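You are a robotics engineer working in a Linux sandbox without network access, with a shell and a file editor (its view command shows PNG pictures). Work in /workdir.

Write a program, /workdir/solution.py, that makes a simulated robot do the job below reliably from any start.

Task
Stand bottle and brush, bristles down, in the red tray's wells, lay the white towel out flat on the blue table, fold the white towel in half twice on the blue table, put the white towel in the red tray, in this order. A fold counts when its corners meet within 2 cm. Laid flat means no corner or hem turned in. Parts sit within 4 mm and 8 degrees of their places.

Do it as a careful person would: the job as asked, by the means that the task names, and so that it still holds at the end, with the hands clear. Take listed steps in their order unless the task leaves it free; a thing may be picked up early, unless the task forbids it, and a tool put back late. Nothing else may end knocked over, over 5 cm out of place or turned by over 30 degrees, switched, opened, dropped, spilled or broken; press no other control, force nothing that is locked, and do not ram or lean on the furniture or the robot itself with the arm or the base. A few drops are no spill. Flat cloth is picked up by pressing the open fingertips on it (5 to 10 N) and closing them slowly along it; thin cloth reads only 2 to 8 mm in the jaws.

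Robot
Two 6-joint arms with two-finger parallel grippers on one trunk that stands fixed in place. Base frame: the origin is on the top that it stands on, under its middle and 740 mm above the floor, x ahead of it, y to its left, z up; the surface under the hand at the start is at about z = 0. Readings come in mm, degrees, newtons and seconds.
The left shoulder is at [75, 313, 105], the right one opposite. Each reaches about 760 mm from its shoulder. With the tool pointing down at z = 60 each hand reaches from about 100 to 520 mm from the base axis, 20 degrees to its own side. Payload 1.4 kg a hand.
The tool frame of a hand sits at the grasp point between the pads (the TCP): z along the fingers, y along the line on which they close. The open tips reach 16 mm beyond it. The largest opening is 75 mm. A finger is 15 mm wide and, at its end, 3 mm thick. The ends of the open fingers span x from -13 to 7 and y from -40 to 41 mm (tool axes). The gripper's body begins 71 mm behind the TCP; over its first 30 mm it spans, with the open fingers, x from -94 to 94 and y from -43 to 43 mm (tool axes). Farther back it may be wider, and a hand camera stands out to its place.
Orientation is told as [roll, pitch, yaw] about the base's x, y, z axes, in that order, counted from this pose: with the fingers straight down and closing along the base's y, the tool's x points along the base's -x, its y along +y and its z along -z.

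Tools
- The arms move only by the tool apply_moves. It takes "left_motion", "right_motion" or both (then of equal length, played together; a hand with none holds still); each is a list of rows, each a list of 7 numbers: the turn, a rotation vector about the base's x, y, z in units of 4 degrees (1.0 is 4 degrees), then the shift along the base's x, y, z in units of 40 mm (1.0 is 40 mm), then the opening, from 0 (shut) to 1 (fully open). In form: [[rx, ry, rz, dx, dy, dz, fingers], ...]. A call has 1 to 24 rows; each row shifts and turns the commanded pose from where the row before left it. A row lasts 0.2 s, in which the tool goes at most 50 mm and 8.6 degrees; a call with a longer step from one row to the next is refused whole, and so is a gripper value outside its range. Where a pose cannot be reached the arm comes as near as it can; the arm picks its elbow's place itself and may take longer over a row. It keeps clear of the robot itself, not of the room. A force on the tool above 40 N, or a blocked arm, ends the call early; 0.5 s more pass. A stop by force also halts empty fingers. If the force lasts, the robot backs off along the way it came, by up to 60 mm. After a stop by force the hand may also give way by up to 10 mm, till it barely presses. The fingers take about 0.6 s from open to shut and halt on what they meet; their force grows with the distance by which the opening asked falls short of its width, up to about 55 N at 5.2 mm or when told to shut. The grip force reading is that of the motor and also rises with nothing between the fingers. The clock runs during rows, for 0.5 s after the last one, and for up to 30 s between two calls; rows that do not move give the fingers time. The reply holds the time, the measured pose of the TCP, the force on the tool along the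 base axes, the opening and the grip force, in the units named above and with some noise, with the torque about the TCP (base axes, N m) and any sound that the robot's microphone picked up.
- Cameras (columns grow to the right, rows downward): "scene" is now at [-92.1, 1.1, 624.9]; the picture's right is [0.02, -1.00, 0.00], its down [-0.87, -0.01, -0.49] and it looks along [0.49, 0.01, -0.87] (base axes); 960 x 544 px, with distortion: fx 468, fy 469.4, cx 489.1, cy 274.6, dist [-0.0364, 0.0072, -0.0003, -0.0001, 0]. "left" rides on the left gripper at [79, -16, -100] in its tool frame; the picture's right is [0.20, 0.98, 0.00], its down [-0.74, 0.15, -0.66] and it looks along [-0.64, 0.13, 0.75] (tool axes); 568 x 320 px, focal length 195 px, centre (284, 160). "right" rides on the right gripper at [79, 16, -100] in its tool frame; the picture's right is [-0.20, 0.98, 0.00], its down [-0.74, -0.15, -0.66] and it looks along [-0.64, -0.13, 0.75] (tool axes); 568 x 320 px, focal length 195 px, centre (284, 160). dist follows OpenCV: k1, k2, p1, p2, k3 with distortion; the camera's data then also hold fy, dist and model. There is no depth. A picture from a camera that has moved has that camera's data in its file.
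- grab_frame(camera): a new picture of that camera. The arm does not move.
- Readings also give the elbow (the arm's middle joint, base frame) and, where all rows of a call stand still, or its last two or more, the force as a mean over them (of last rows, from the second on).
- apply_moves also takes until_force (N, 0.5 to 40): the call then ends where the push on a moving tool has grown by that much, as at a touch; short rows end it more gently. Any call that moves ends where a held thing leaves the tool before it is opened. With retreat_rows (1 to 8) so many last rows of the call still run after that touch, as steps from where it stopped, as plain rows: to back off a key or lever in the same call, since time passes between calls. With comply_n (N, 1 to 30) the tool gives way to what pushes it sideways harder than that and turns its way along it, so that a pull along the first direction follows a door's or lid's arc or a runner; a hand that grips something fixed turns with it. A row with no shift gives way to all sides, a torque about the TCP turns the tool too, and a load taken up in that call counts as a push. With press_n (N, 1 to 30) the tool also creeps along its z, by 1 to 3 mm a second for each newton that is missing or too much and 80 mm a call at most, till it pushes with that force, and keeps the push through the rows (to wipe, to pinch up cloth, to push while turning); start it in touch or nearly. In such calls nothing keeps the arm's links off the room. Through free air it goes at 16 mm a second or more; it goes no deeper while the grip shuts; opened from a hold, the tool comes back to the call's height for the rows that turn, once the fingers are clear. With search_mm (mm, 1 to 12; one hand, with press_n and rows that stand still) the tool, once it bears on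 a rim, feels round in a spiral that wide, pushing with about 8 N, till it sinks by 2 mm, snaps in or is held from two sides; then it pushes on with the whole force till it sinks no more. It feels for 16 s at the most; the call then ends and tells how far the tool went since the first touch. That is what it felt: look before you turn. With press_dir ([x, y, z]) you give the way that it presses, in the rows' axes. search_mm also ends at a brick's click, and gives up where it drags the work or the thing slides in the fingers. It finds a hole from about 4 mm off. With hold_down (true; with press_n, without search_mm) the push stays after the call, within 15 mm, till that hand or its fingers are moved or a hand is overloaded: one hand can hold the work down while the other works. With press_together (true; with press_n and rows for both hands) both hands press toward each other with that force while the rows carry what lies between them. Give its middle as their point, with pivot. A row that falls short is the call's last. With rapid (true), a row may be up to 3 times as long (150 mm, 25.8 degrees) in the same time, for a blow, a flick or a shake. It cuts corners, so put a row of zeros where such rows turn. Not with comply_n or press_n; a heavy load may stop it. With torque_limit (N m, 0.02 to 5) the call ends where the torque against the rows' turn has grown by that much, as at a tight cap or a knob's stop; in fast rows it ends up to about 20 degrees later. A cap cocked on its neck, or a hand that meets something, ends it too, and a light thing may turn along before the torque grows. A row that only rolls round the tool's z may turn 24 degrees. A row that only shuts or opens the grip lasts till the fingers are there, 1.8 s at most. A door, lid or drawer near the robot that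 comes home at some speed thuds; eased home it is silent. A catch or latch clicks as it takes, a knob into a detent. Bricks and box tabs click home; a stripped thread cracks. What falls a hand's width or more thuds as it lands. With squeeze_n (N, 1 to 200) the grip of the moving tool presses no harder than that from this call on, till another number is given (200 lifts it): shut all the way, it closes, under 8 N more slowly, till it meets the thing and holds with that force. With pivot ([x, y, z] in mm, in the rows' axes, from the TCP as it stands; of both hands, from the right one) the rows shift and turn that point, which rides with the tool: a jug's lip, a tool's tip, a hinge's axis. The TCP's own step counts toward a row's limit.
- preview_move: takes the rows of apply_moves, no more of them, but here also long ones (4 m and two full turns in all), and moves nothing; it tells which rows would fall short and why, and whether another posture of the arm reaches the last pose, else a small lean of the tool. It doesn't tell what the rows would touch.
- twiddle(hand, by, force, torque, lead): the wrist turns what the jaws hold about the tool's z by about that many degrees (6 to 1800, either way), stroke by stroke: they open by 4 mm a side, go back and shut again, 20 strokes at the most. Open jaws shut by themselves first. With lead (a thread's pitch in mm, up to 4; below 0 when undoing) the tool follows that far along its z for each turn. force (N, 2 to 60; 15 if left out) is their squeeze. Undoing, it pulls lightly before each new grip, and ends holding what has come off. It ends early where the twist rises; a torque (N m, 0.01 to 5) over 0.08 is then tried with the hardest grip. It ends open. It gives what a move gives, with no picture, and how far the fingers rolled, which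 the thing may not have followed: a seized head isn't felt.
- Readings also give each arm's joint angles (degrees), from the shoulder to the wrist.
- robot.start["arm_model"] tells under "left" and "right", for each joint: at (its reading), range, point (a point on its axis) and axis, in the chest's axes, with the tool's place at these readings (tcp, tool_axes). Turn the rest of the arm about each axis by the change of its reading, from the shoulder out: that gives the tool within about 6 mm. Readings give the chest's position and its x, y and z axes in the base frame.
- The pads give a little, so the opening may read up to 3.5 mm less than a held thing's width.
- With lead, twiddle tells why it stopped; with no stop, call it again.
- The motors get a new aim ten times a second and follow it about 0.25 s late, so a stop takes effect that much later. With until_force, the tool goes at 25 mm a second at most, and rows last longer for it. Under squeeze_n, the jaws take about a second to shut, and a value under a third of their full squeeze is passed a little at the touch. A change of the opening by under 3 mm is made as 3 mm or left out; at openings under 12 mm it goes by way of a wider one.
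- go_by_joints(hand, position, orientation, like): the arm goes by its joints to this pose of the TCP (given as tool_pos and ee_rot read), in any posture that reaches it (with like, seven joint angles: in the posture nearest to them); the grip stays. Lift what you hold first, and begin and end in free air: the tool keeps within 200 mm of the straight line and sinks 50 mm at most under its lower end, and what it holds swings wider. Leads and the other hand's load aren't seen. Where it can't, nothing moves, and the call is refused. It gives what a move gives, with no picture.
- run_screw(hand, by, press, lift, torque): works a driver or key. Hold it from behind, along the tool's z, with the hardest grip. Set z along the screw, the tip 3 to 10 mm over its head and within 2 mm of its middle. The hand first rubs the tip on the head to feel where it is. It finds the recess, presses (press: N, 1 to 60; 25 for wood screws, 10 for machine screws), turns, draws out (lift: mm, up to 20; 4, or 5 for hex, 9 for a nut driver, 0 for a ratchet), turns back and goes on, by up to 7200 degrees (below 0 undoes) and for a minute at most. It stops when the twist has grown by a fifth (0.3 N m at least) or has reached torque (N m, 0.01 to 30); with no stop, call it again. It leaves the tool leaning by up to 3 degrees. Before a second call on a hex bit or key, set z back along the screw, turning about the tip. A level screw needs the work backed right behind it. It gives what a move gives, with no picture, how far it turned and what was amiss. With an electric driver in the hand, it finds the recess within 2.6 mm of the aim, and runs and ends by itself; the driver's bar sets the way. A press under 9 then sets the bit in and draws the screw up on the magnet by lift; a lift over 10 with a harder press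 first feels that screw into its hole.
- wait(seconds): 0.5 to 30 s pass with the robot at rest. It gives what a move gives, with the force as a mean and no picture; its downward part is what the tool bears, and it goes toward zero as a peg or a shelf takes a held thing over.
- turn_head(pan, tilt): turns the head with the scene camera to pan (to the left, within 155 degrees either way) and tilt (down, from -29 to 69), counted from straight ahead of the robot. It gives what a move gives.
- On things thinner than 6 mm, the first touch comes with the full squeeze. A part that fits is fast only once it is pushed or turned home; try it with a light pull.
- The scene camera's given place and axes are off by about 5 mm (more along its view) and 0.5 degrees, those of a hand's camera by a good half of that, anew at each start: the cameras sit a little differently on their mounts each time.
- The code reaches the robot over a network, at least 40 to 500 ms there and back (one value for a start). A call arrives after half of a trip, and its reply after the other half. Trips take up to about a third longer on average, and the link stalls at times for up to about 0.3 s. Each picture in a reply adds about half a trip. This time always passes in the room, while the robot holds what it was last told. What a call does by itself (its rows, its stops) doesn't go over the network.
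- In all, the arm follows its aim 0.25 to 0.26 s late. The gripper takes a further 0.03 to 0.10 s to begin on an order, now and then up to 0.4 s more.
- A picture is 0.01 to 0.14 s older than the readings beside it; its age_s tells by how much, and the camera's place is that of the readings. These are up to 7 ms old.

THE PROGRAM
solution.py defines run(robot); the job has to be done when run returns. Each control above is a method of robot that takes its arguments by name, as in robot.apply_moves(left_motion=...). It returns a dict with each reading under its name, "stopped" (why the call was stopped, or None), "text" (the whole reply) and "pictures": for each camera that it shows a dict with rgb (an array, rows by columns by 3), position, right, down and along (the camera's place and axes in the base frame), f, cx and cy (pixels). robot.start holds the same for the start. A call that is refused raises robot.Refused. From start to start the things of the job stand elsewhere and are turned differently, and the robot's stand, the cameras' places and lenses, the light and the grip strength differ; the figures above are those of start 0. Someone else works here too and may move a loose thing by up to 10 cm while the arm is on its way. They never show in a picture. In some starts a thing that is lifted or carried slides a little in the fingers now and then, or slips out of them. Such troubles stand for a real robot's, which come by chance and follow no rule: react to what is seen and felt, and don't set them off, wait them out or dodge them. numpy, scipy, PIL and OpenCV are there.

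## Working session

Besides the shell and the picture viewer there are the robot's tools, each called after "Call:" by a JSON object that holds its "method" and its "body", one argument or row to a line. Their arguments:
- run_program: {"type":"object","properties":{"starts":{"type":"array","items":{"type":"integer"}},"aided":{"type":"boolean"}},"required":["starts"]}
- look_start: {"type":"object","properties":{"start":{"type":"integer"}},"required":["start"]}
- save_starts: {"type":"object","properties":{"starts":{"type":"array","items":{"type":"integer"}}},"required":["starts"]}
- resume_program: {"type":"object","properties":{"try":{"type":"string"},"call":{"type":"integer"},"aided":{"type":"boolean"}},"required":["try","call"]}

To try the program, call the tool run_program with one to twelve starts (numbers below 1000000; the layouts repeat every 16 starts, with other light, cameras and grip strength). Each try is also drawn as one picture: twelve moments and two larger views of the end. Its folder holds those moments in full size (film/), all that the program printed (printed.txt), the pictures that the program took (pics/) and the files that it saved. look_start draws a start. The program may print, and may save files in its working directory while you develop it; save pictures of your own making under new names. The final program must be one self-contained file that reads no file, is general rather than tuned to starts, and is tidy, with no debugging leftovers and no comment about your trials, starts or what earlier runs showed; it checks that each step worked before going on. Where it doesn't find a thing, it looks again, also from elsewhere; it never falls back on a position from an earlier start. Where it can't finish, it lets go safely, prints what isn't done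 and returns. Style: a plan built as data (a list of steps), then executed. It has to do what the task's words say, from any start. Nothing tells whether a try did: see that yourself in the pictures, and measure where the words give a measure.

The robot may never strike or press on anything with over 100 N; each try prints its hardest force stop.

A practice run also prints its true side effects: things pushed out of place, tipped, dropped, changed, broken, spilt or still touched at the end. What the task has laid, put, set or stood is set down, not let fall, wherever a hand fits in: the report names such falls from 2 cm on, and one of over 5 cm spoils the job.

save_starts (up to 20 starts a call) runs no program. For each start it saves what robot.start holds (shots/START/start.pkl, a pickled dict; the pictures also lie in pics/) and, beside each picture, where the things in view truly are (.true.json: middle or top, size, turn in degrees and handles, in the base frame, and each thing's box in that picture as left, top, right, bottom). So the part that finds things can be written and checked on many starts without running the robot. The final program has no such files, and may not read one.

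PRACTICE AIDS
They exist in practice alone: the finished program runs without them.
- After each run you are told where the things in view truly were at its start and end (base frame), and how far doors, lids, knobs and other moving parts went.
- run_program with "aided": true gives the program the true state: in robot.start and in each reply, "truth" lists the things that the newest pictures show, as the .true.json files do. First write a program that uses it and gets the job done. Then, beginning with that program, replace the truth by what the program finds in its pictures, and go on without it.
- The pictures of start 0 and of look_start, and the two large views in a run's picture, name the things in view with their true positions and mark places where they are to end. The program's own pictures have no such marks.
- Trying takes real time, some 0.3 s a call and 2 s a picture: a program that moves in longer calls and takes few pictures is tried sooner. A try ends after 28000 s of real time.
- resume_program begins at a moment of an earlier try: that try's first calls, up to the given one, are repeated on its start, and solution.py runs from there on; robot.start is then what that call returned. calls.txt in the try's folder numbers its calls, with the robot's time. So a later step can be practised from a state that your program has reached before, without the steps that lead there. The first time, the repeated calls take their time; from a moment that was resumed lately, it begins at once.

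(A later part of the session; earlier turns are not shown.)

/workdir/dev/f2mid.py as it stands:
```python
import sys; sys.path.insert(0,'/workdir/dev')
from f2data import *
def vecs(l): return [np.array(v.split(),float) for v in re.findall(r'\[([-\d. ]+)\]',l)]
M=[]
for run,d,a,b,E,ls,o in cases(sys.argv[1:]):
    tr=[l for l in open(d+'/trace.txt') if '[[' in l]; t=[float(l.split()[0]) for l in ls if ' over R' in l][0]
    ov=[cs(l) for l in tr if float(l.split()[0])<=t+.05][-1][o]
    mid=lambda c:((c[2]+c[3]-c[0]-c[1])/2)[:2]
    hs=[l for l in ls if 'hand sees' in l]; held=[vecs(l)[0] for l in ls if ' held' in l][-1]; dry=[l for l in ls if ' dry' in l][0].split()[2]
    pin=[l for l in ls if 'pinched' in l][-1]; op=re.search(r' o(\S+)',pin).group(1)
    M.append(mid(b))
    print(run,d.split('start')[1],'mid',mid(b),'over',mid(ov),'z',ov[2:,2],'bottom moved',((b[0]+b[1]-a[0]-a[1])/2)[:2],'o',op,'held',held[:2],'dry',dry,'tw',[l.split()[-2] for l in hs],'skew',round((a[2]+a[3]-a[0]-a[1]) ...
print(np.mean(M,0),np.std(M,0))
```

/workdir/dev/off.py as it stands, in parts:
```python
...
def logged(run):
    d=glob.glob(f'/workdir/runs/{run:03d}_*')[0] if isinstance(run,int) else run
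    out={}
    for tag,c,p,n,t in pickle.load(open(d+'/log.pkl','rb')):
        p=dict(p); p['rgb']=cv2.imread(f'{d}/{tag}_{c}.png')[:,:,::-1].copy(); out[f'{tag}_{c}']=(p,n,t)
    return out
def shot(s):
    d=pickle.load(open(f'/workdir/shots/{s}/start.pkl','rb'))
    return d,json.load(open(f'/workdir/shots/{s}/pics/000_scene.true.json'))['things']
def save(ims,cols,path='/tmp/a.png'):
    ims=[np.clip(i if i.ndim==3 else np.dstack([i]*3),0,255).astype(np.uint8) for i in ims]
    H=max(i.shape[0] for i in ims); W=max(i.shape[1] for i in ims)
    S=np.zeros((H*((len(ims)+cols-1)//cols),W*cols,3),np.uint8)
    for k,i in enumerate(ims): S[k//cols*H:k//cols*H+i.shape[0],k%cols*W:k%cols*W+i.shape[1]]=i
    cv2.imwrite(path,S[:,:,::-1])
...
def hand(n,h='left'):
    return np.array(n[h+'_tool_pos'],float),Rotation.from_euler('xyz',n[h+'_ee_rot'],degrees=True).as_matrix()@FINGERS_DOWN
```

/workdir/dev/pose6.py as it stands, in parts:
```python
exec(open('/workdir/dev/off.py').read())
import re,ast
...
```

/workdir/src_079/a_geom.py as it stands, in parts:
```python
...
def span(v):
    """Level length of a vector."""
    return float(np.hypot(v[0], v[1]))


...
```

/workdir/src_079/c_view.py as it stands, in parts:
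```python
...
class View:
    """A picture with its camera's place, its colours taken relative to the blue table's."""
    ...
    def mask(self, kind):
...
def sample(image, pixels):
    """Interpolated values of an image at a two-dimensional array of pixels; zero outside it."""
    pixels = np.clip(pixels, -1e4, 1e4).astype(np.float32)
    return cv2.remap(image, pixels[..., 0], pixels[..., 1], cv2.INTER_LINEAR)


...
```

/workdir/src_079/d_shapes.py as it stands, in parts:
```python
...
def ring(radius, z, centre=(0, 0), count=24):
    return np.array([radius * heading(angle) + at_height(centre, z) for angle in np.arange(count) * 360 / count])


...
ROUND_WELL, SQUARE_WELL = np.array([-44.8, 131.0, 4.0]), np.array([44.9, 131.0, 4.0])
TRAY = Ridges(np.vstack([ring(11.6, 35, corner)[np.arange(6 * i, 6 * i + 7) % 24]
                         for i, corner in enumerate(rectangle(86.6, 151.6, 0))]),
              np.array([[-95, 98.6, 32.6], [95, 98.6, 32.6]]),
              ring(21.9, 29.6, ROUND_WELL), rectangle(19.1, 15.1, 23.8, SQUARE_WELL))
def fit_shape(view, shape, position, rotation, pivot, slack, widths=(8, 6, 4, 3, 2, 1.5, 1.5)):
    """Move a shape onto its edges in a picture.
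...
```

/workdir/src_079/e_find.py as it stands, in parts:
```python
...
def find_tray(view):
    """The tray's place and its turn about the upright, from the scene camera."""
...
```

```bash
cd /workdir && python3 dev/f2data.py 080 | head -12; python3 dev/f2mid.py 080; python3 dev/scoop.py 080; grep -h "touch margins\| dry \| held \[" runs/080_start*/notes.txt
```

```text
080 177 before R [-2. -5.] L [ -4. -10.] after R [ 0. -6.] L [  1. -10.] gain -20.0 z [ 4. 12. 14. 23.] S 17 own 10
080 179 before R [-6. -3.] L [ -2. -18.] after R [-7. -4.] L [-62.   5.] gain -13.0 z [ 3. 19. 14. 14.] S 86 own 62
080 181 before R [ 4. -3.] L [-7. -8.] after R [ 6. -4.] L [ -5. -15.] gain -23.0 z [ 3. 10. 13. 24.] S 16 own 16
080 182 before R [ 1. -2.] L [  3. -15.] after R [ 1. -2.] L [ 4. -7.] gain -22.0 z [ 3.  8. 14. 22.] S 8 own 8
080 184 before R [ 1. -8.] L [  7. -15.] after R [ 1. -8.] L [ 9. -8.] gain -23.0 z [ 3.  8. 14. 24.] S 14 own 12
080 185 before R [ 1. -4.] L [ 2. -9.] after R [ 1. -5.] L [ 5. -7.] gain -16.0 z [ 3.  9. 14. 21.] S 10 own 9
080 186 before R [ 3. -5.] L [ 1. -9.] after R [ 5. -5.] L [ -2. -11.] gain -20.0 z [ 3.  8. 13. 22.] S 12 own 11
080 187 before R [-6. -3.] L [  3. -11.] after R [-5. -4.] L [ 5. -7.] gain -18.0 z [ 4.  8. 14. 20.] S 9 own 9
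080 189 before R [ 0. -6.] L [  6. -15.] after R [ 2. -7.] L [ 8. -4.] gain -19.0 z [ 3.  8. 14. 22.] S 10 own 9
080 190 before R [3. 2.] L [-2. -9.] after R [2. 1.] L [-1. -9.] gain -18.0 z [ 3.  8. 12. 21.] S 12 own 9
080 191 before R [ 0. -4.] L [  2. -10.] after R [ 2. -6.] L [ 5. -5.] gain -15.0 z [ 3.  9. 10. 21.] S 13 own 7
0 (np.float64(0.091), [0.091, 0.091], -3, -4)
080 177 mid [-14.5   1. ] over [-16.    1.5] z [15. 26.] bottom moved [2.  1.5] o 4.3 held [ -3.5 -17.9] dry 22.0 tw ['0', '4', '4'] skew 15 S 17
080 179 mid [-47.5  24.5] over [-48.  25.] z [13. 14.] bottom moved [-0.5  2.5] o 4.4 held [ -4.3 -21.6] dry 21.5 tw ['0', '-2', '-2'] skew 12 S 86
080 181 mid [-4.5  3.5] over [-6.   4.5] z [19. 25.] bottom moved [2.  2.5] o 4.3 held [ -4.4 -19.4] dry 25.5 tw ['-2', '2', '2'] skew 20 S 16
080 182 mid [-0.5  1.5] over [-4.   2.5] z [24. 32.] bottom moved [-2. -1.] o 4.1 held [ -3.1 -19.9] dry 26.5 tw ['-4', '-2', '0'] skew 16 S 8
080 184 mid [-3.  3.] over [-12.   10.5] z [23. 49.] bottom moved [-1.  2.] o 4.2 held [ -4.9 -17.9] dry 25.5 tw ['-8', '-8', '-8'] skew 6 S 14
080 185 mid [-2.  3.] over [-4.5  4.5] z [22. 30.] bottom moved [0.  3.5] o 3.9 held [ -3.5 -22.5] dry 24.0 tw ['-2', '-2', '-2'] skew 8 S 10
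080 186 mid [ 1.5 -4. ] over [-5.  -1.5] z [29. 40.] bottom moved [0. 6.] o 4.1 held [ -5.2 -19.1] dry 17.5 tw ['0', '2', '4'] skew 5 S 12
080 187 mid [-2.  -2.5] over [-25.   25.5] z [27. 51.] bottom moved [-1.5  2.5] o 3.8 held [ -5.2 -19. ] dry 30.0 tw ['-4', '-2', '-2'] skew 10 S 9
080 189 mid [-5.  -2.5] over [-10.5   3.5] z [23. 46.] bottom moved [1.  4.5] o 4.2 held [ -5.1 -17.5] dry 25.0 tw ['-2', '4', '2'] skew 17 S 10
080 190 mid [-8.5 -2. ] over [-10.  -1.] z [23. 27.] bottom moved [-2.5 -0.5] o 4.3 held [ -3.2 -19.9] dry 32.5 tw ['-2', '4', '4'] skew 18 S 12
080 191 mid [9.5 6.5] over [7. 6.] z [13. 25.] bottom moved [2. 1.] o 3.9 held [  2.2 -17.9] dry 20.0 tw ['-4', '-2', '-2'] skew 1 S 13
[-7.   2.9] [14.   7.5]
080 177 floor 45.1 dz 1 1 1 1 -12 push -0 0 depth 187 o 9.0 [[-1, 2], [2, 5], [4, 0]]
080 179 floor 24.7 dz 27 24 5 0 0 push -0 -6 depth 164 o 5.5 [[142, 94], [377, 203], [166, 454]]
080 181 floor 45.1 dz 1 1 1 2 -10 push 0 0 depth 191 o 8.7 [[-1, 3], [6, 9], [5, 8]]
080 182 floor 38.2 dz 1 1 1 2 -10 push -0 0 depth 183 o 8.6 [[-2, -5], [2, 5], [3, 2]]
080 184 floor 41.7 dz 1 1 1 2 -10 push 0 0 depth 185 o 9.0 [[-2, -5], [1, -1], [3, -6]]
080 185 floor 25.3 dz -0 0 -0 0 -14 push -0 0 depth 197 o 8.7 [[-2, -2], [1, 8], [4, 10]]
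080 186 floor 34.7 dz 1 1 1 2 -10 push 0 0 depth 189 o 7.8 [[-1, -3], [6, 9], [7, 8]]
080 187 floor 47.8 dz 1 2 2 2 -12 push 0 2 depth 189 o 7.7 [[-3, -3], [-1, -1], [3, -3]]
080 189 floor 41.8 dz 1 2 2 2 -11 push 0 2 depth 190 o 8.1 [[-2, -5], [1, 0], [8, 0]]
080 190 floor 51.1 dz 1 1 2 2 -10 push 0 1 depth 193 o 8.1 [[-2, -5], [2, 1], [4, 1]]
080 191 floor 35.0 dz 1 1 1 2 -8 push 0 0 depth 192 o 8.6 [[-1, -4], [-2, 5], [3, 0]]
 325.6 touch margins [ 247.7 -400.9   10.4] 62.0 24.5
 328.0 dry 22.0 65.0 [ 250.  -404.3   25.3] [ 257.9 -434.3    0. ] [5. 5. 0.]
 350.0 held [ -3.5 -17.9   9.6] 76.0 8.0 0 [275.4 -19.3   0. ] [4.9 8.6 0. ] [279.3 -16.7   6.7]
 367.0 touch margins [ 241.6 -402.8    7.9] 61.0 23.5
 369.6 dry 21.5 64.0 [ 243.1 -405.3   22.5] [ 271.9 -428.1    0. ] [-16.2  -1.8   0. ]
 391.8 held [ -4.3 -21.6  15.2] 77.5 4.0 0 [285.9 -16.7   0. ] [-6.9 13.7  0. ] [281.4  -7.5   2.4]
 493.0 touch margins [ 250.3 -454.    14.2] 68.5 26.0
 495.7 dry 25.5 68.5 [ 249.8 -453.9   29.1] [ 260.9 -485.4    0. ] [2.  6.8 0. ]
 517.0 held [ -4.4 -19.4   6.6] 77.0 8.0 0 [276.9 -68.3   0. ] [-4.1  0.4  0. ] [275.1 -74.6   5.2]
 304.4 touch margins [ 255.5 -402.6   16.2] 71.0 27.0
 306.8 dry 26.5 71.5 [ 254.3 -402.2   31.5] [ 264.4 -444.9    0. ] [ 2.4 19.   0. ]
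 327.8 held [ -3.1 -19.9   7.9] 79.5 7.0 0 [277.8 -26.    0. ] [-2.9  4.7  0. ] [276.3 -25.4   5.3]
 335.2 touch margins [ 244.  -503.4   15.3] 66.0 25.5
 341.8 dry 25.5 66.0 [ 242.7 -501.9   31.6] [ 266.5 -534.9    0. ] [-9.3  8.3  0. ]
 366.2 held [ -4.9 -17.9   7.5] 78.0 5.5 0 [ 272.7 -113.5    0. ] [-13.4  11.9   0. ] [ 259.5 -108.1    7.9]
 333.5 touch margins [ 238.9 -404.3   11. ] 64.0 26.0
 336.1 dry 24.0 67.5 [ 241.5 -408.2   25.7] [ 257.4 -430.8    0. ] [-2.4 -1.1  0. ]
 358.0 held [ -3.5 -22.5   6.6] 77.0 5.0 0 [256.9 -12.    0. ] [-7.8  3.6  0. ] [252.3 -13.5   5.6]
 310.4 touch margins [ 228.  -407.3    1. ] 58.5 19.5
 315.5 dry 17.5 62.0 [ 230.8 -409.9   15.4] [ 269.7 -425.4    0. ] [-25.  -9.   0.]
 339.0 held [ -5.2 -19.1  11.2] 80.0 6.0 0 [268.8 -12.8   0. ] [-4.1 15.2  0. ] [267.3  -1.8   6.7]
 441.1 touch margins [ 250.  -455.2   18. ] 66.0 32.0
 447.5 dry 30.0 66.5 [ 248.5 -456.    33.3] [ 262.4 -497.8    0. ] [ 0.1 17.6  0. ]
 476.7 held [ -5.2 -19.    9.4] 79.0 10.0 0 [269.6 -77.    0. ] [-3.9 -9.4  0. ] [265.9 -91.8   5.8]
 280.0 touch margins [ 246.  -396.9   16.4] 68.5 27.5
 284.1 dry 25.0 69.5 [ 245.5 -398.5   32.4] [ 256.2 -429.1    0. ] [2.6 6.9 0. ]
 305.9 held [ -5.1 -17.5   7.4] 80.0 6.0 0 [267.6 -14.    0. ] [ 0.7 -2.5  0. ] [270.2 -20.5   7. ]
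 515.5 touch margins [ 258.  -339.3   18.2] 73.0 33.5
 523.5 dry 32.5 71.0 [ 253.2 -338.8   33.9] [ 271.  -381.9    0. ] [-2.5 17.8  0. ]
 551.7 held [ -3.2 -19.9   8.6] 78.5 9.5 0 [283.7  29.1   0. ] [ -4.8 -12.5   0. ] [280.7  13.4   6.4]
 411.0 touch margins [ 243.2 -309.7   10. ] 61.0 22.5
 414.3 dry 20.0 64.0 [ 245.5 -312.1   25.3] [ 271.5 -332.     0. ] [-12.3  -4.9   0. ]
 436.8 held [  2.2 -17.9   7.6] 82.0 7.5 16.25614310053494 [267.9  83.6   0. ] [-16.1  20.7   0. ] [253.6  97.7  10.9]
```

```bash
cd /workdir && cat src/d_shapes.py; grep -h "tray fit" runs/080_start178/notes.txt | tr '\n' ';'; echo; for d in runs/0[78][0139]_start*; do echo -n "$(basename $d): "; grep -h "tray fit" $d/notes.txt | awk '{printf "%s ",$4}'; echo; done | awk '{m=9; for(i=2;i<=NF;i++) if($i<m) m=$i; printf "%s %s; ",$1,m}'; python3 - <<'E'
exec(open('dev/off.py').read())
ims=[cv2.imread(f'/workdir/runs/080_start178/{t}_left.png')[:,:,::-1] for t in ('005','014')]+[cv2.imread(f'/workdir/runs/073_start162/005_left.png')[:,:,::-1]]
save([cv2.resize(i,None,fx=1.5,fy=1.5) for i in ims],2)
E
```

```text
# ---------------------------------------------------------------- shapes of the hard things

def ring(radius, z, centre=(0, 0), count=24):
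    return np.array([radius * heading(angle) + at_height(centre, z) for angle in np.arange(count) * 360 / count])


def rectangle(half_x, half_y, z, centre=(0, 0)):
    return np.array([[1, 1, 0], [-1, 1, 0], [-1, -1, 0], [1, -1, 0]]) * [half_x, half_y, 0] + at_height(centre, z)


def along_loop(points, pixels, spacing):
    """Evenly spaced points on a closed line, and the line's normals in the picture."""
    sides = np.roll(pixels, -1, 0) - pixels
    lengths = np.clip(np.linalg.norm(sides, axis=1), 1e-6, 1000)
    ends = np.cumsum(lengths)
    marks = np.arange(spacing / 2, ends[-1], spacing)
    side = np.searchsorted(ends, marks)
    rest = ((ends[side] - marks) / lengths[side])[:, None]
    return (points[side] * rest + np.roll(points, -1, 0)[side] * (1 - rest),
            sides[side][:, ::-1] * [1, -1] / lengths[side, None])


class Solid:
    """A thing made of convex pieces, known by its outline."""

    def __init__(self, *pieces):
        self.pieces = [np.vstack(piece) for piece in pieces]

    def edges(self, view, position, rotation):
        hulls = []
        for piece in self.pieces:
            points = piece @ rotation.T + position
            pixels = view.project(points).astype(np.float32)
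            order = cv2.convexHull(pixels, returnPoints=False)[:, 0]
            hulls.append((points[order], pixels[order]))
        hulls.sort(key=lambda hull: np.linalg.norm(hull[0].mean(0) - view.origin))
        edges = []
        for rank, hull in enumerate(hulls):
            points, normals = along_loop(*hull, 2.0)
            free = [all(cv2.pointPolygonTest(nearer, tuple(pixel), False) < 0 for _, nearer in hulls[:rank])
                    for pixel in view.project(points) + 0.7 * normals]
            edges.append((points[free], normals[free]))
        return tuple(map(np.vstack, zip(*edges)))

    @staticmethod
    def contrast(view, strips):
        colour = sample(view.colour, strips)
        step = np.roll(colour, 2, 1) + np.roll(colour, 3, 1) - np.roll(colour, -2, 1) - np.roll(colour, -3, 1)
        return np.linalg.norm(step, axis=2) / 2 * (np.roll(colour[..., 0], 3, 1) < 0.85)


class Ridges:
    """A red thing known by the bright tops of its walls."""

    def __init__(self, *loops):
        self.loops = loops

    def edges(self, view, position, rotation):
        loops = [loop @ rotation.T + position for loop in self.loops]
        loops = [along_loop(loop, loop[:, :2], 3.0) for loop in loops]
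        points, across = map(np.vstack, zip(*loops))
        lengthwise = view.project(points + np.c_[-across[:, 1], across[:, 0], 0 * across[:, 0]]) - view.project(points)
        return points, lengthwise[:, ::-1] * [1, -1] / np.maximum(np.linalg.norm(lengthwise, axis=1), 1e-6)[:, None]

    @staticmethod
    def contrast(view, strips):
        red = sample(view.rgb[..., 0], strips)
        sides = np.maximum(np.roll(red, 5, 1), np.roll(red, -5, 1)) + (np.roll(red, 5, 1) + np.roll(red, -5, 1)) / 2
        return 2 * np.maximum(red - sides / 2, 0) / (red + 10) * (sample(view.red, strips) > 0.5)


BOTTLE = Solid([ring(19, 0), ring(19, 74), ring(8.5, 93)], [ring(10.5, 94), ring(10.5, 108)],
               [ring(3.5, 108), ring(1.8, 124)])
BRUSH = Solid([rectangle(15, 11, 0), rectangle(15, 11, 20)], [rectangle(17, 13, 20), rectangle(17, 13, 32)],
              [ring(7.5, 32), ring(7.5, 62)], [ring(7.5, 62), ring(10.7, 96), ring(7.8, 106)])
FINGER = np.array([[7.7, 0, 10.4], [7.7, 2, 10.4], [-7.3, 0, 10.4],
                   [4.7, 0, -45.6], [4.7, 17, -45.6], [-54.3, 0, -45.6]])
ROUND_WELL, SQUARE_WELL = np.array([-44.8, 131.0, 4.0]), np.array([44.9, 131.0, 4.0])
TRAY = Ridges(np.vstack([ring(11.6, 35, corner)[np.arange(6 * i, 6 * i + 7) % 24]
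                         for i, corner in enumerate(rectangle(86.6, 151.6, 0))]),
              np.array([[-95, 98.6, 32.6], [95, 98.6, 32.6]]),
              ring(21.9, 29.6, ROUND_WELL), rectangle(19.1, 15.1, 23.8, SQUARE_WELL))


def fit_shape(view, shape, position, rotation, pivot, slack, widths=(8, 6, 4, 3, 2, 1.5, 1.5)):
    """Move a shape onto its edges in a picture.

    slack is how far it is expected to be turned about the pivot (degrees) and shifted (mm), per base axis.
    Returns its position, its rotation and the share of its edges that the picture confirms.
    """
    offsets = np.arange(-2 * widths[0] - 3, 2 * widths[0] + 3.1, 0.5)
    change, confirmed = np.zeros(6), 0.0
    for width in widths:
        spin = turn(change[:3])
        points, normals = shape.edges(view, spin @ (position - pivot) + pivot + change[3:], spin @ rotation)
        seen = view.shows(view.project(points), 6)
        points, normals = points[seen], normals[seen]
        if len(points) < 12:
            return position, rotation, 0.0
        pixels = view.project(points)
        contrast = shape.contrast(view, pixels[:, None] + offsets[:, None] * normals[:, None])
        belief = (np.minimum(contrast, 0.3 + 0.3 * contrast) ** 3 * np.exp(-0.5 * (offsets / width) ** 2)
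                  * (abs(offsets) < 2 * widths[0]))
        belief *= abs(offsets - offsets[belief.argmax(1), None]) < 1.6
        found = belief @ offsets / (belief.sum(1) + 1e-12)
        weight = np.clip(contrast[np.arange(len(points)), belief.argmax(1)] / 0.25, 0, 1) ** 2
        moves = [np.cross(np.radians(axis), points - pivot - change[3:]) for axis in np.eye(3)] + list(np.eye(3))
        effect = np.array([np.sum((view.project(points + move) - pixels) * normals, 1) for move in moves]).T
        step = np.zeros(6)
        for _ in range(6):
            trust = weight / (1 + ((found - effect @ step) / (0.3 * width)) ** 2) / (1 + 0.25 * width ** 2)
            step = np.linalg.solve(effect.T @ (effect * trust[:, None]) + np.diag(1 / np.square(slack)),
                                   effect.T @ (trust * found) - change / np.square(slack))
        change += step
        confirmed = float(np.mean(weight * np.exp(-(found - effect @ step) ** 2)))
    spin = turn(change[:3])
    return spin @ (position - pivot) + pivot + change[3:], spin @ rotation, confirmed


  31.1 tray fit 0.22 15.1;  89.3 tray fit 0.26 14.7; 143.6 tray fit 0.25 15.5; 195.4 tray fit 0.25 14.5; 254.1 tray fit 0.18 15.2; 308.7 tray fit 0.21 14.4; 365.6 tray fit 0.22 15.3; 420.0 tray fit 0.23 14.9;
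070_start126: 9; 071_start140: 0.53; 071_start141: 0.84; 071_start142: 0.72; 071_start143: 0.35; 071_start144: 0.7; 071_start145: 0.53; 071_start146: 0.53; 071_start147: 0.55; 071_start148: 0.7; 071_start149: 0.39; 071_start150: 0.57; 071_start151: 0.58; 073_start152: 0.49; 073_start153: 0.5; 073_start154: 0.51; 073_start155: 0.78; 073_start156: 0.55; 073_start157: 0.81; 073_start158: 0.7; 073_start159: 0.48; 073_start160: 0.71; 073_start161: 0.52; 073_start162: 0.45; 073_start163: 0.55; 079_start164: 0.69; 079_start165: 0.38; 079_start166: 0.58; 079_start167: 0.54; 079_start168: 0.37; 079_start169: 0.56; 079_start170: 0.47; 079_start171: 0.76; 079_start172: 0.55; 079_start173: 0.81; 079_start174: 0.7; 079_start175: 0.43; 080_start177: 0.54; 080_start178: 0.18; 080_start179: 0.47; 080_start181: 0.45; 080_start182: 0.45; 080_start184: 0.41; 080_start185: 0.37; 080_start186: 0.56; 080_start187: 0.78; 080_start189: 0.76; 080_start190: 0.72; 080_start191: 0.59; 
```

View /tmp/a.png

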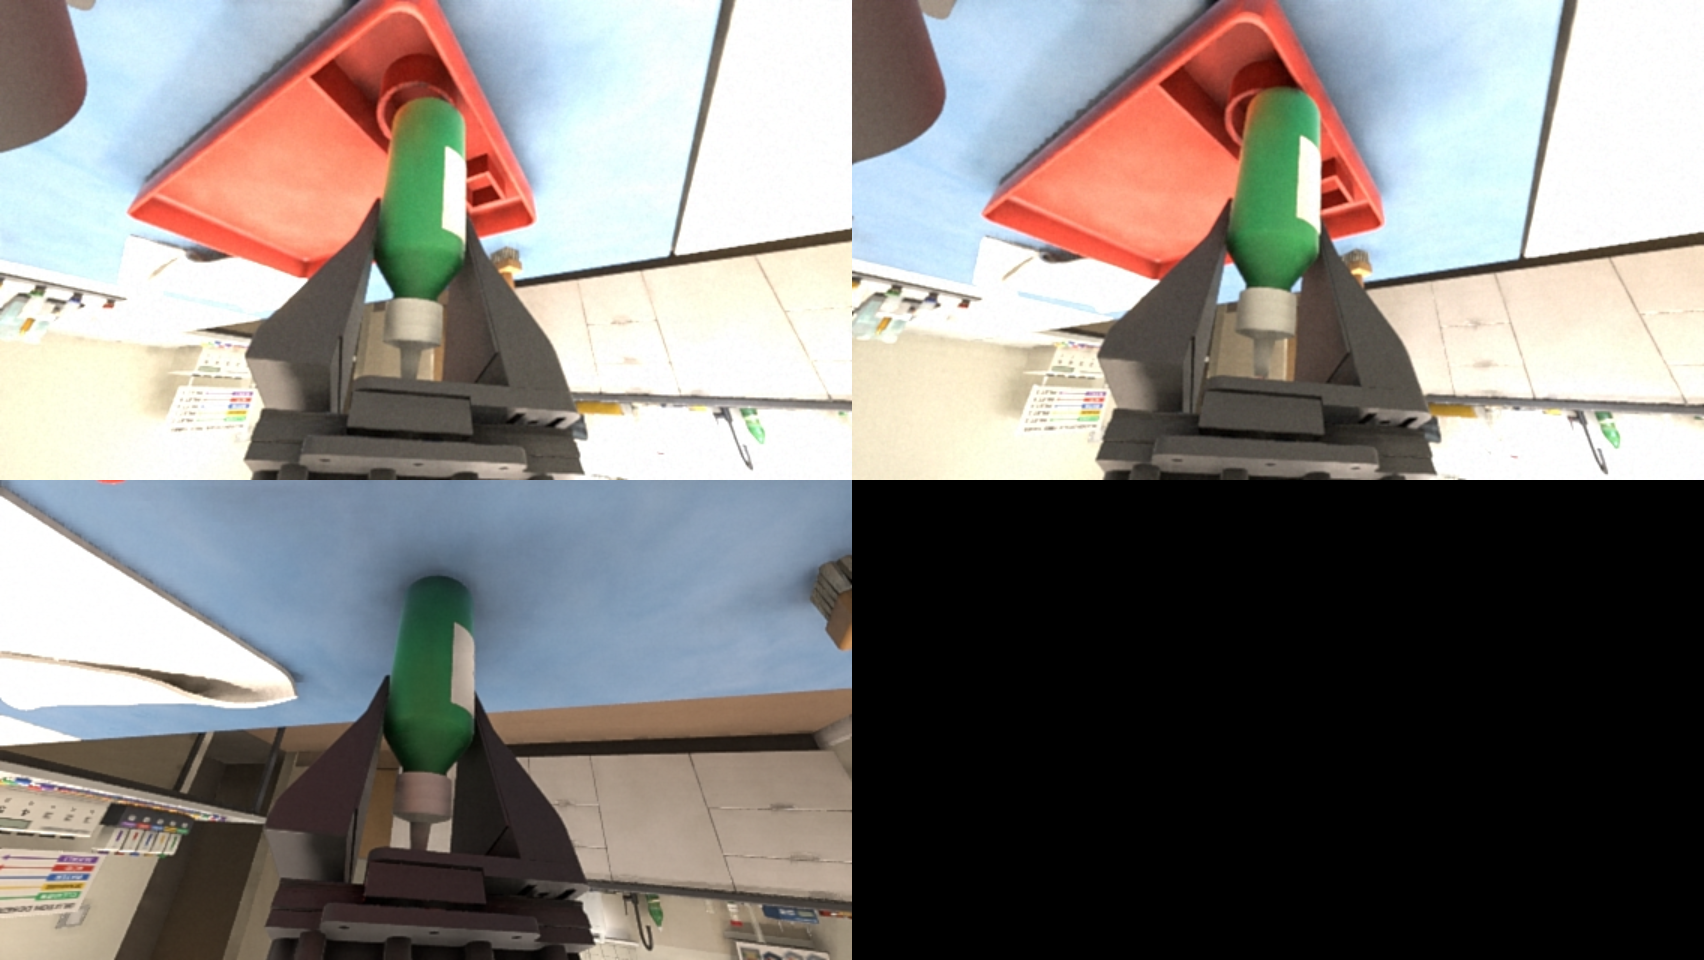

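```bash
cd /workdir && nproc && cat > dev/trayfit2.py <<'E'
exec(open('/workdir/dev/off.py').read())
from multiprocessing import Pool
NOTE=lambda *a:None
def mk(w,thr):
    def contrast(view, strips):
        red = sample(view.rgb @ np.float32(w), strips)
        sides = np.maximum(np.roll(red, 5, 1), np.roll(red, -5, 1)) + (np.roll(red, 5, 1) + np.roll(red, -5, 1)) / 2
        return 2 * np.maximum(red - sides / 2, 0) / (red + 10) * (sample(view.red, strips) > thr)
    return contrast
def both(thr):
    def contrast(view, strips):
        out=[]
        for k in (0,1):
            red = sample(np.ascontiguousarray(view.rgb[...,k]), strips)
            def side(n): return np.where(np.roll(sample(view.red, strips),n,1)>thr,np.roll(red,n,1),0) if k else np.roll(red,n,1)
            a,b=np.roll(red,5,1),np.roll(red,-5,1)
            out.append(2 * np.maximum(red - (np.maximum(a,b)+(a+b)/2) / 2, 0) / (red + 10))
        return np.maximum(*out) * (sample(view.red, strips) > thr)
    return contrast
V={'red':mk([1,0,0],.5),'r+g':mk([.5,.5,0],.5),'max':both(.5),'max.35':both(.35),'r+.5g':mk([.7,.3,0],.4)}
def job(d):
    N=open(d+'/notes.txt').read().split('\n'); L=logged(d); out=[]
    tray=find_tray(View(L['000_scene'][0]))
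    tags=[N[i-1].split()[2] for i,l in enumerate(N) if 'tray fit' in l]; cs=[float(l.split()[3]) for l in N if 'tray fit' in l]
    if not tags: return d,[]
    for k in sorted({0,int(np.argmin(cs))}):
        p,n,t=L[tags[k]+'_left']; v=View(p); pos=hand(n)[0]; row=[]
        for name,f in V.items():
            TRAY.contrast=f
            shifts = np.vstack([np.zeros(3),ring(12, 0, count=5), ring(25, 0, count=8)])
            fits=[fit_shape(v,TRAY,tray[0]+s,tray[1],pos,[4,4,4,8,8,5],(14,10,8,6,4,3,2,1.5,1.5)) for s in shifts]
            wells=(ROUND_WELL+SQUARE_WELL)/2; st=[span(f[0]+f[1]@wells-tray[0]-tray[1]@wells) for f in fits]
            b,s=max(zip(fits,st),key=lambda q:q[0][2]-q[1]/200); row.append((b[2],b[0]+b[1]@ROUND_WELL,sum(np.linalg.norm(f[0]-b[0])<2 for f in fits)))
        out.append(f"{d[-12:]} {tags[k]} R{np.percentile(v.rgb[...,0][v.mask('red')>0],75):.0f} "+' | '.join(f"{c:.2f} n{m:2d} d{np.linalg.norm(w-row[0][1]):.1f}" for c,w,m in row))
    return d,out
ds=[d for r in sys.argv[1:] for d in sorted(glob.glob(f'/workdir/runs/{r}_start*'))]
with Pool(4) as P:
    for d,o in P.imap(job,ds):
        for l in o: print(l)
E
time python3 dev/trayfit2.py 079 080
```

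```text
2
079_start164 005 R162 0.84 n10 d0.0 | 0.84 n10 d0.4 | 0.84 n 9 d0.3 | 0.85 n 9 d0.2 | 0.85 n11 d0.5
079_start164 013 R115 0.69 n 9 d0.0 | 0.67 n 9 d0.5 | 0.70 n 9 d0.2 | 0.73 n 9 d0.3 | 0.71 n 9 d0.2
079_start165 005 R173 0.52 n13 d0.0 | 0.55 n12 d0.7 | 0.42 n12 d4.4 | 0.42 n12 d4.4 | 0.56 n13 d0.6
079_start165 014 R198 0.38 n 9 d0.0 | 0.49 n10 d0.5 | 0.34 n 9 d17.6 | 0.35 n 8 d17.8 | 0.47 n 9 d0.4
079_start166 004 R231 0.58 n13 d0.0 | 0.60 n12 d0.1 | 0.63 n11 d0.3 | 0.63 n 8 d0.3 | 0.59 n13 d0.2
079_start167 005 R154 0.54 n 9 d0.0 | 0.58 n 9 d0.6 | 0.60 n10 d0.7 | 0.60 n10 d0.7 | 0.56 n 9 d0.4
079_start168 004 R196 0.72 n11 d0.0 | 0.73 n11 d0.2 | 0.73 n10 d0.3 | 0.76 n11 d0.4 | 0.73 n11 d0.2
079_start168 011 R217 0.37 n13 d0.0 | 0.46 n14 d0.7 | 0.44 n 3 d0.2 | 0.27 n10 d1.3 | 0.44 n13 d0.4
079_start169 006 R162 0.56 n12 d0.0 | 0.62 n12 d0.1 | 0.45 n13 d1.4 | 0.44 n 8 d1.3 | 0.62 n12 d0.2
079_start170 005 R244 0.47 n12 d0.0 | 0.51 n10 d0.2 | 0.47 n13 d1.2 | 0.47 n12 d1.3 | 0.50 n12 d0.2
079_start171 005 R191 0.83 n 9 d0.0 | 0.82 n 8 d0.2 | 0.83 n 8 d0.2 | 0.85 n 8 d0.2 | 0.84 n 9 d0.3
079_start171 013 R155 0.76 n 8 d0.0 | 0.73 n 9 d0.4 | 0.77 n 7 d0.3 | 0.76 n 6 d0.7 | 0.76 n 9 d0.2
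079_start172 004 R192 0.55 n11 d0.0 | 0.58 n11 d0.2 | 0.46 n11 d1.9 | 0.62 n 3 d0.2 | 0.60 n11 d0.2
079_start173 005 R187 0.87 n11 d0.0 | 0.86 n11 d0.3 | 0.87 n 9 d0.2 | 0.89 n 8 d0.2 | 0.88 n11 d0.2
079_start173 008 R200 0.81 n11 d0.0 | 0.82 n11 d0.4 | 0.82 n10 d0.1 | 0.83 n 9 d0.2 | 0.82 n10 d0.5
079_start174 005 R161 0.83 n 6 d0.0 | 0.82 n 4 d0.3 | 0.83 n 3 d0.2 | 0.84 n 3 d0.2 | 0.83 n 5 d0.2
079_start174 013 R116 0.70 n 6 d0.0 | 0.68 n 6 d0.6 | 0.70 n 6 d0.0 | 0.73 n 5 d0.1 | 0.71 n 6 d0.3
079_start175 005 R242 0.46 n10 d0.0 | 0.45 n 9 d0.5 | 0.56 n10 d0.2 | 0.56 n11 d0.4 | 0.50 n10 d0.3
079_start175 006 R235 0.43 n10 d0.0 | 0.41 n10 d0.4 | 0.54 n10 d0.2 | 0.54 n10 d0.2 | 0.45 n10 d0.3
080_start177 005 R212 0.58 n11 d0.0 | 0.40 n10 d6.6 | 0.43 n 2 d0.8 | 0.44 n 2 d0.7 | 0.62 n11 d0.3
080_start177 006 R218 0.54 n10 d0.0 | 0.43 n10 d4.3 | 0.45 n10 d4.0 | 0.46 n10 d4.0 | 0.57 n10 d0.3
080_start178 005 R254 0.22 n 9 d0.0 | 0.35 n 5 d0.6 | 0.36 n 8 d4.0 | 0.36 n 1 d4.0 | 0.29 n10 d0.2
080_start178 036 R254 0.18 n 8 d0.0 | 0.31 n 6 d0.2 | 0.38 n11 d4.3 | 0.39 n 9 d2.2 | 0.27 n 8 d0.2
080_start179 012 R174 0.53 n12 d0.0 | 0.58 n11 d0.3 | 0.42 n 2 d0.8 | 0.45 n 2 d0.9 | 0.58 n12 d0.3
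080_start179 013 R177 0.47 n11 d0.0 | 0.50 n11 d0.4 | 0.44 n10 d3.9 | 0.44 n12 d3.9 | 0.51 n12 d0.4
080_start181 005 R154 0.57 n12 d0.0 | 0.60 n12 d0.4 | 0.46 n 2 d2.9 | 0.47 n 2 d2.8 | 0.60 n12 d0.4
080_start181 015 R197 0.45 n11 d0.0 | 0.53 n10 d0.3 | 0.33 n 2 d12.7 | 0.34 n 1 d16.5 | 0.51 n10 d0.3
080_start182 004 R229 0.49 n10 d0.0 | 0.50 n10 d0.1 | 0.59 n 5 d0.2 | 0.58 n 3 d0.2 | 0.53 n10 d0.2
080_start182 005 R226 0.45 n 9 d0.0 | 0.45 n10 d0.1 | 0.54 n 7 d0.1 | 0.55 n 6 d0.2 | 0.47 n 9 d0.1
080_start184 004 R213 0.74 n12 d0.0 | 0.74 n12 d0.2 | 0.74 n11 d0.5 | 0.75 n11 d0.5 | 0.74 n11 d0.2
080_start184 013 R207 0.41 n11 d0.0 | 0.47 n11 d0.3 | 0.36 n 4 d1.5 | 0.35 n 3 d2.1 | 0.45 n10 d0.1
080_start185 006 R220 0.57 n 9 d0.0 | 0.57 n10 d0.2 | 0.49 n10 d1.9 | 0.49 n 8 d2.1 | 0.61 n10 d0.2
080_start185 020 R254 0.37 n10 d0.0 | 0.35 n 1 d19.4 | 0.32 n 4 d9.4 | 0.35 n 2 d9.8 | 0.60 n 9 d0.7
080_start186 005 R210 0.56 n14 d0.0 | 0.60 n12 d0.1 | 0.52 n14 d1.6 | 0.50 n11 d2.0 | 0.60 n14 d0.1
080_start187 005 R191 0.79 n12 d0.0 | 0.80 n11 d0.1 | 0.79 n11 d0.4 | 0.81 n11 d0.4 | 0.80 n12 d0.3
080_start187 006 R180 0.78 n12 d0.0 | 0.79 n12 d0.4 | 0.79 n10 d0.3 | 0.79 n11 d0.2 | 0.78 n12 d0.4
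080_start189 005 R188 0.80 n11 d0.0 | 0.80 n10 d0.5 | 0.81 n10 d0.2 | 0.82 n 9 d0.3 | 0.81 n10 d0.6
080_start189 013 R183 0.76 n12 d0.0 | 0.76 n12 d1.6 | 0.78 n10 d1.9 | 0.79 n10 d0.9 | 0.78 n11 d0.3
080_start190 005 R184 0.82 n 7 d0.0 | 0.80 n 3 d0.5 | 0.82 n 2 d0.1 | 0.82 n 2 d0.2 | 0.82 n 5 d0.5
080_start190 016 R149 0.72 n11 d0.0 | 0.72 n 9 d0.8 | 0.73 n 7 d0.3 | 0.75 n 7 d0.6 | 0.74 n11 d0.2
080_start191 010 R220 0.59 n12 d0.0 | 0.61 n12 d0.1 | 0.62 n11 d0.2 | 0.64 n10 d0.2 | 0.61 n10 d0.2
real	1m0.197s
user	1m57.318s
sys	0m1.109s
```

```bash
cd /workdir && grep -n "STEP fold_across" -A26 runs/080_start179/notes.txt | cut -c1-200; tail -14 runs/080_start179/trace.txt | cut -c1-220
```

```text
144: 348.0 STEP fold_across
145- 348.0 look 052 scene  [[333, -437, 20], [339, -434, 3], [349, -13, 3], [347, -31, 18]] top 20.0 open 0.53
146- 355.5 look 053 right  [[333, -437, 20], [339, -434, 3], [349, -13, 3], [347, -31, 18]] top 20.0 open 0.53
147- 355.5 hand sees right [ 215.9 -427.     0. ] [-16.2  -1.8   0. ] 0 0.88
148- 367.0 touch R [238.5, -412.7, 20.4] [39.7, 5.2, -7.0] F[-0.1, -1.8, 4.7] o11.7 g0.1 
149- 367.0 look 054 right  [[331, -437, 19], [338, -434, 3], [349, -13, 3], [347, -31, 18]] top 19.0 open 0.53
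150- 367.0 touch margins [ 241.6 -402.8    7.9] 61.0 23.5
151- 369.6 look 055 right  [[330, -437, 19], [337, -434, 3], [349, -13, 3], [347, -31, 18]] top 19.0 open 0.53
152- 369.6 dry 21.5 64.0 [ 243.1 -405.3   22.5] [ 271.9 -428.1    0. ] [-16.2  -1.8   0. ]
153- 376.0 look 056 right  [[330, -437, 19], [337, -434, 3], [349, -13, 3], [347, -31, 18]] top 19.0 open 0.53
154- 376.0 hand sees right [230.  -11.5   0. ] [-6.5 14.2  0. ] -2 0.94
155- 379.1 look 057 scene  [[330, -437, 19], [337, -434, 3], [349, -13, 3], [347, -31, 18]] top 19.0 open 0.53
156- 379.1 still there 0.0
157- 379.1 look 058 right  [[330, -437, 19], [337, -434, 3], [349, -13, 3], [347, -31, 18]] top 19.0 open 0.53
158- 379.1 hand sees right [278.9  -3.    0. ] [ 4.  -1.1  0. ] -2 1.0
159- 385.8 pressed R [278.4, -4.8, 18.2] [-9.0, -0.4, -3.2] F[2.4, 2.8, 6.2] o41.9 g0.0 
160- 385.8 look 059 right  [[330, -437, 19], [337, -434, 3], [349, -13, 3], [347, -31, 18]] top 19.0 open 0.53
161- 391.8 pinched R [274.5, -26.2, 33.4] [-9.9, 1.0, -3.6] F[-0.7, -1.4, -0.7] o4.4 g20.2 
162- 391.8 held [ -4.3 -21.6  15.2] 77.5 4.0 0 [285.9 -16.7   0. ] [-6.9 13.7  0. ] [281.4  -7.5   2.4]
163- 399.4 short R [254.6, -402.2, 73.6] [37.5, -2.5, -7.4] F[-0.4, 2.2, -1.4] o3.9 g18.1 
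164- 401.9 over R [251.3, -427.7, 36.0] [40.0, 4.3, -7.2] F[-1.5, 3.5, -0.1] o4.1 g18.3 
165- 401.9 tips [ 254.6 -417.8   23.6] [ 254.2 -418.1   22.9]
166- 405.4 CHECK fold the towel in half again
167- 410.0 look 060 scene  [[332, -435, 19], [339, -431, 3], [319, -411, 14], [257, -406, 14]] top 42.0 open 0.27
168- 410.0 size [179.4 218.1] [164.7 151. ]
169- 410.0 look 061 scene  [[332, -435, 19], [339, -431, 3], [319, -411, 14], [257, -406, 14]] top 42.0 open 0.27
170- 410.0 in line [ 286.7 -233.7    0. ] [ 268.5 -431.1    0. ]
 382.0 R [275.5, -7.5, 54.4] [-9.5, -0.1, -3.1] o41.9 rows 1   [[330, -437, 19], [337, -434, 3], [349, -13, 3], [347, -31, 18]] top 19.0 tray [265.0, 200.0]
 383.8 R [278.1, -5.1, 28.8] [-9.1, -0.4, -3.2] o41.9 rows 6 {'until_force': 12}  [[330, -437, 19], [337, -434, 3], [349, -13, 3], [347, -31, 18]] top 19.0 tray [265.0, 200.0]
 385.8 R [278.4, -4.8, 18.2] [-9.0, -0.4, -3.2] o41.9 rows 7 {'press_n': 5, 'press_dir': [0, 0, -1]}  [[330, -437, 19], [337, -434, 3], [349, -13, 3], [347, -31, 18]] top 19.0 tray [265.0, 200.0]
 388.6 R [272.0, -19.9, 22.8] [-8.1, 1.2, -3.5] o4.4 rows 10 {'press_n': 5, 'press_dir': [0, 0, -1], 'squeeze_n': 200}  [[334, -431, 19], [341, -427, 3], [337, -13, 27], [337, -25, 30]] top 30.0 tray [265.0, 200.0]
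 389.4 R [272.0, -19.9, 22.8] [-8.1, 1.2, -3.5] o4.4 rows 1   [[334, -431, 19], [341, -427, 3], [337, -13, 28], [337, -25, 30]] top 30.0 tray [265.0, 200.0]
 390.2 R [271.7, -21.7, 24.2] [-8.5, 1.4, -3.6] o4.4 rows 1   [[334, -431, 19], [341, -427, 3], [338, -13, 26], [337, -25, 29]] top 29.0 tray [265.0, 200.0]
 391.0 R [273.5, -26.1, 27.6] [-9.6, 1.0, -3.6] o4.4 rows 1   [[334, -431, 19], [341, -427, 3], [340, -14, 22], [339, -25, 26]] top 26.0 tray [265.0, 200.0]
 391.8 R [274.5, -26.2, 33.4] [-9.9, 1.0, -3.6] o4.4 rows 1   [[334, -431, 19], [341, -427, 3], [342, -15, 22], [341, -26, 27]] top 27.0 tray [265.0, 200.0]
 399.4 R [254.6, -402.2, 73.6] [37.5, -2.5, -7.4] o3.9 rows 32   [[334, -431, 19], [341, -427, 3], [316, -404, 33], [260, -395, 37]] top 72.0
 401.0 R [251.8, -427.3, 35.9] [39.9, 4.3, -7.2] o4.1 rows 5   [[333, -434, 20], [340, -431, 3], [319, -411, 14], [257, -406, 13]] top 43.0
 401.9 R [251.3, -427.7, 36.0] [40.0, 4.3, -7.2] o4.1 rows 1   [[332, -435, 20], [339, -432, 3], [318, -411, 14], [257, -406, 13]] top 43.0
 403.1 R [250.3, -429.7, 35.0] [39.8, 4.7, -7.2] o22.1 rows 2   [[332, -435, 19], [339, -431, 3], [319, -411, 14], [257, -406, 15]] top 42.0
 405.4 R [248.3, -466.1, 101.8] [28.0, -11.8, -6.3] o22.1 rows 8   [[332, -435, 19], [339, -431, 3], [319, -411, 14], [257, -406, 14]] top 42.0
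 410.0 R [32.9, -757.3, 194.9] [0.0, -25.2, -93.0] o22.1 rows 20   [[332, -435, 19], [339, -431, 3], [319, -411, 14], [257, -406, 14]] top 42.0
```

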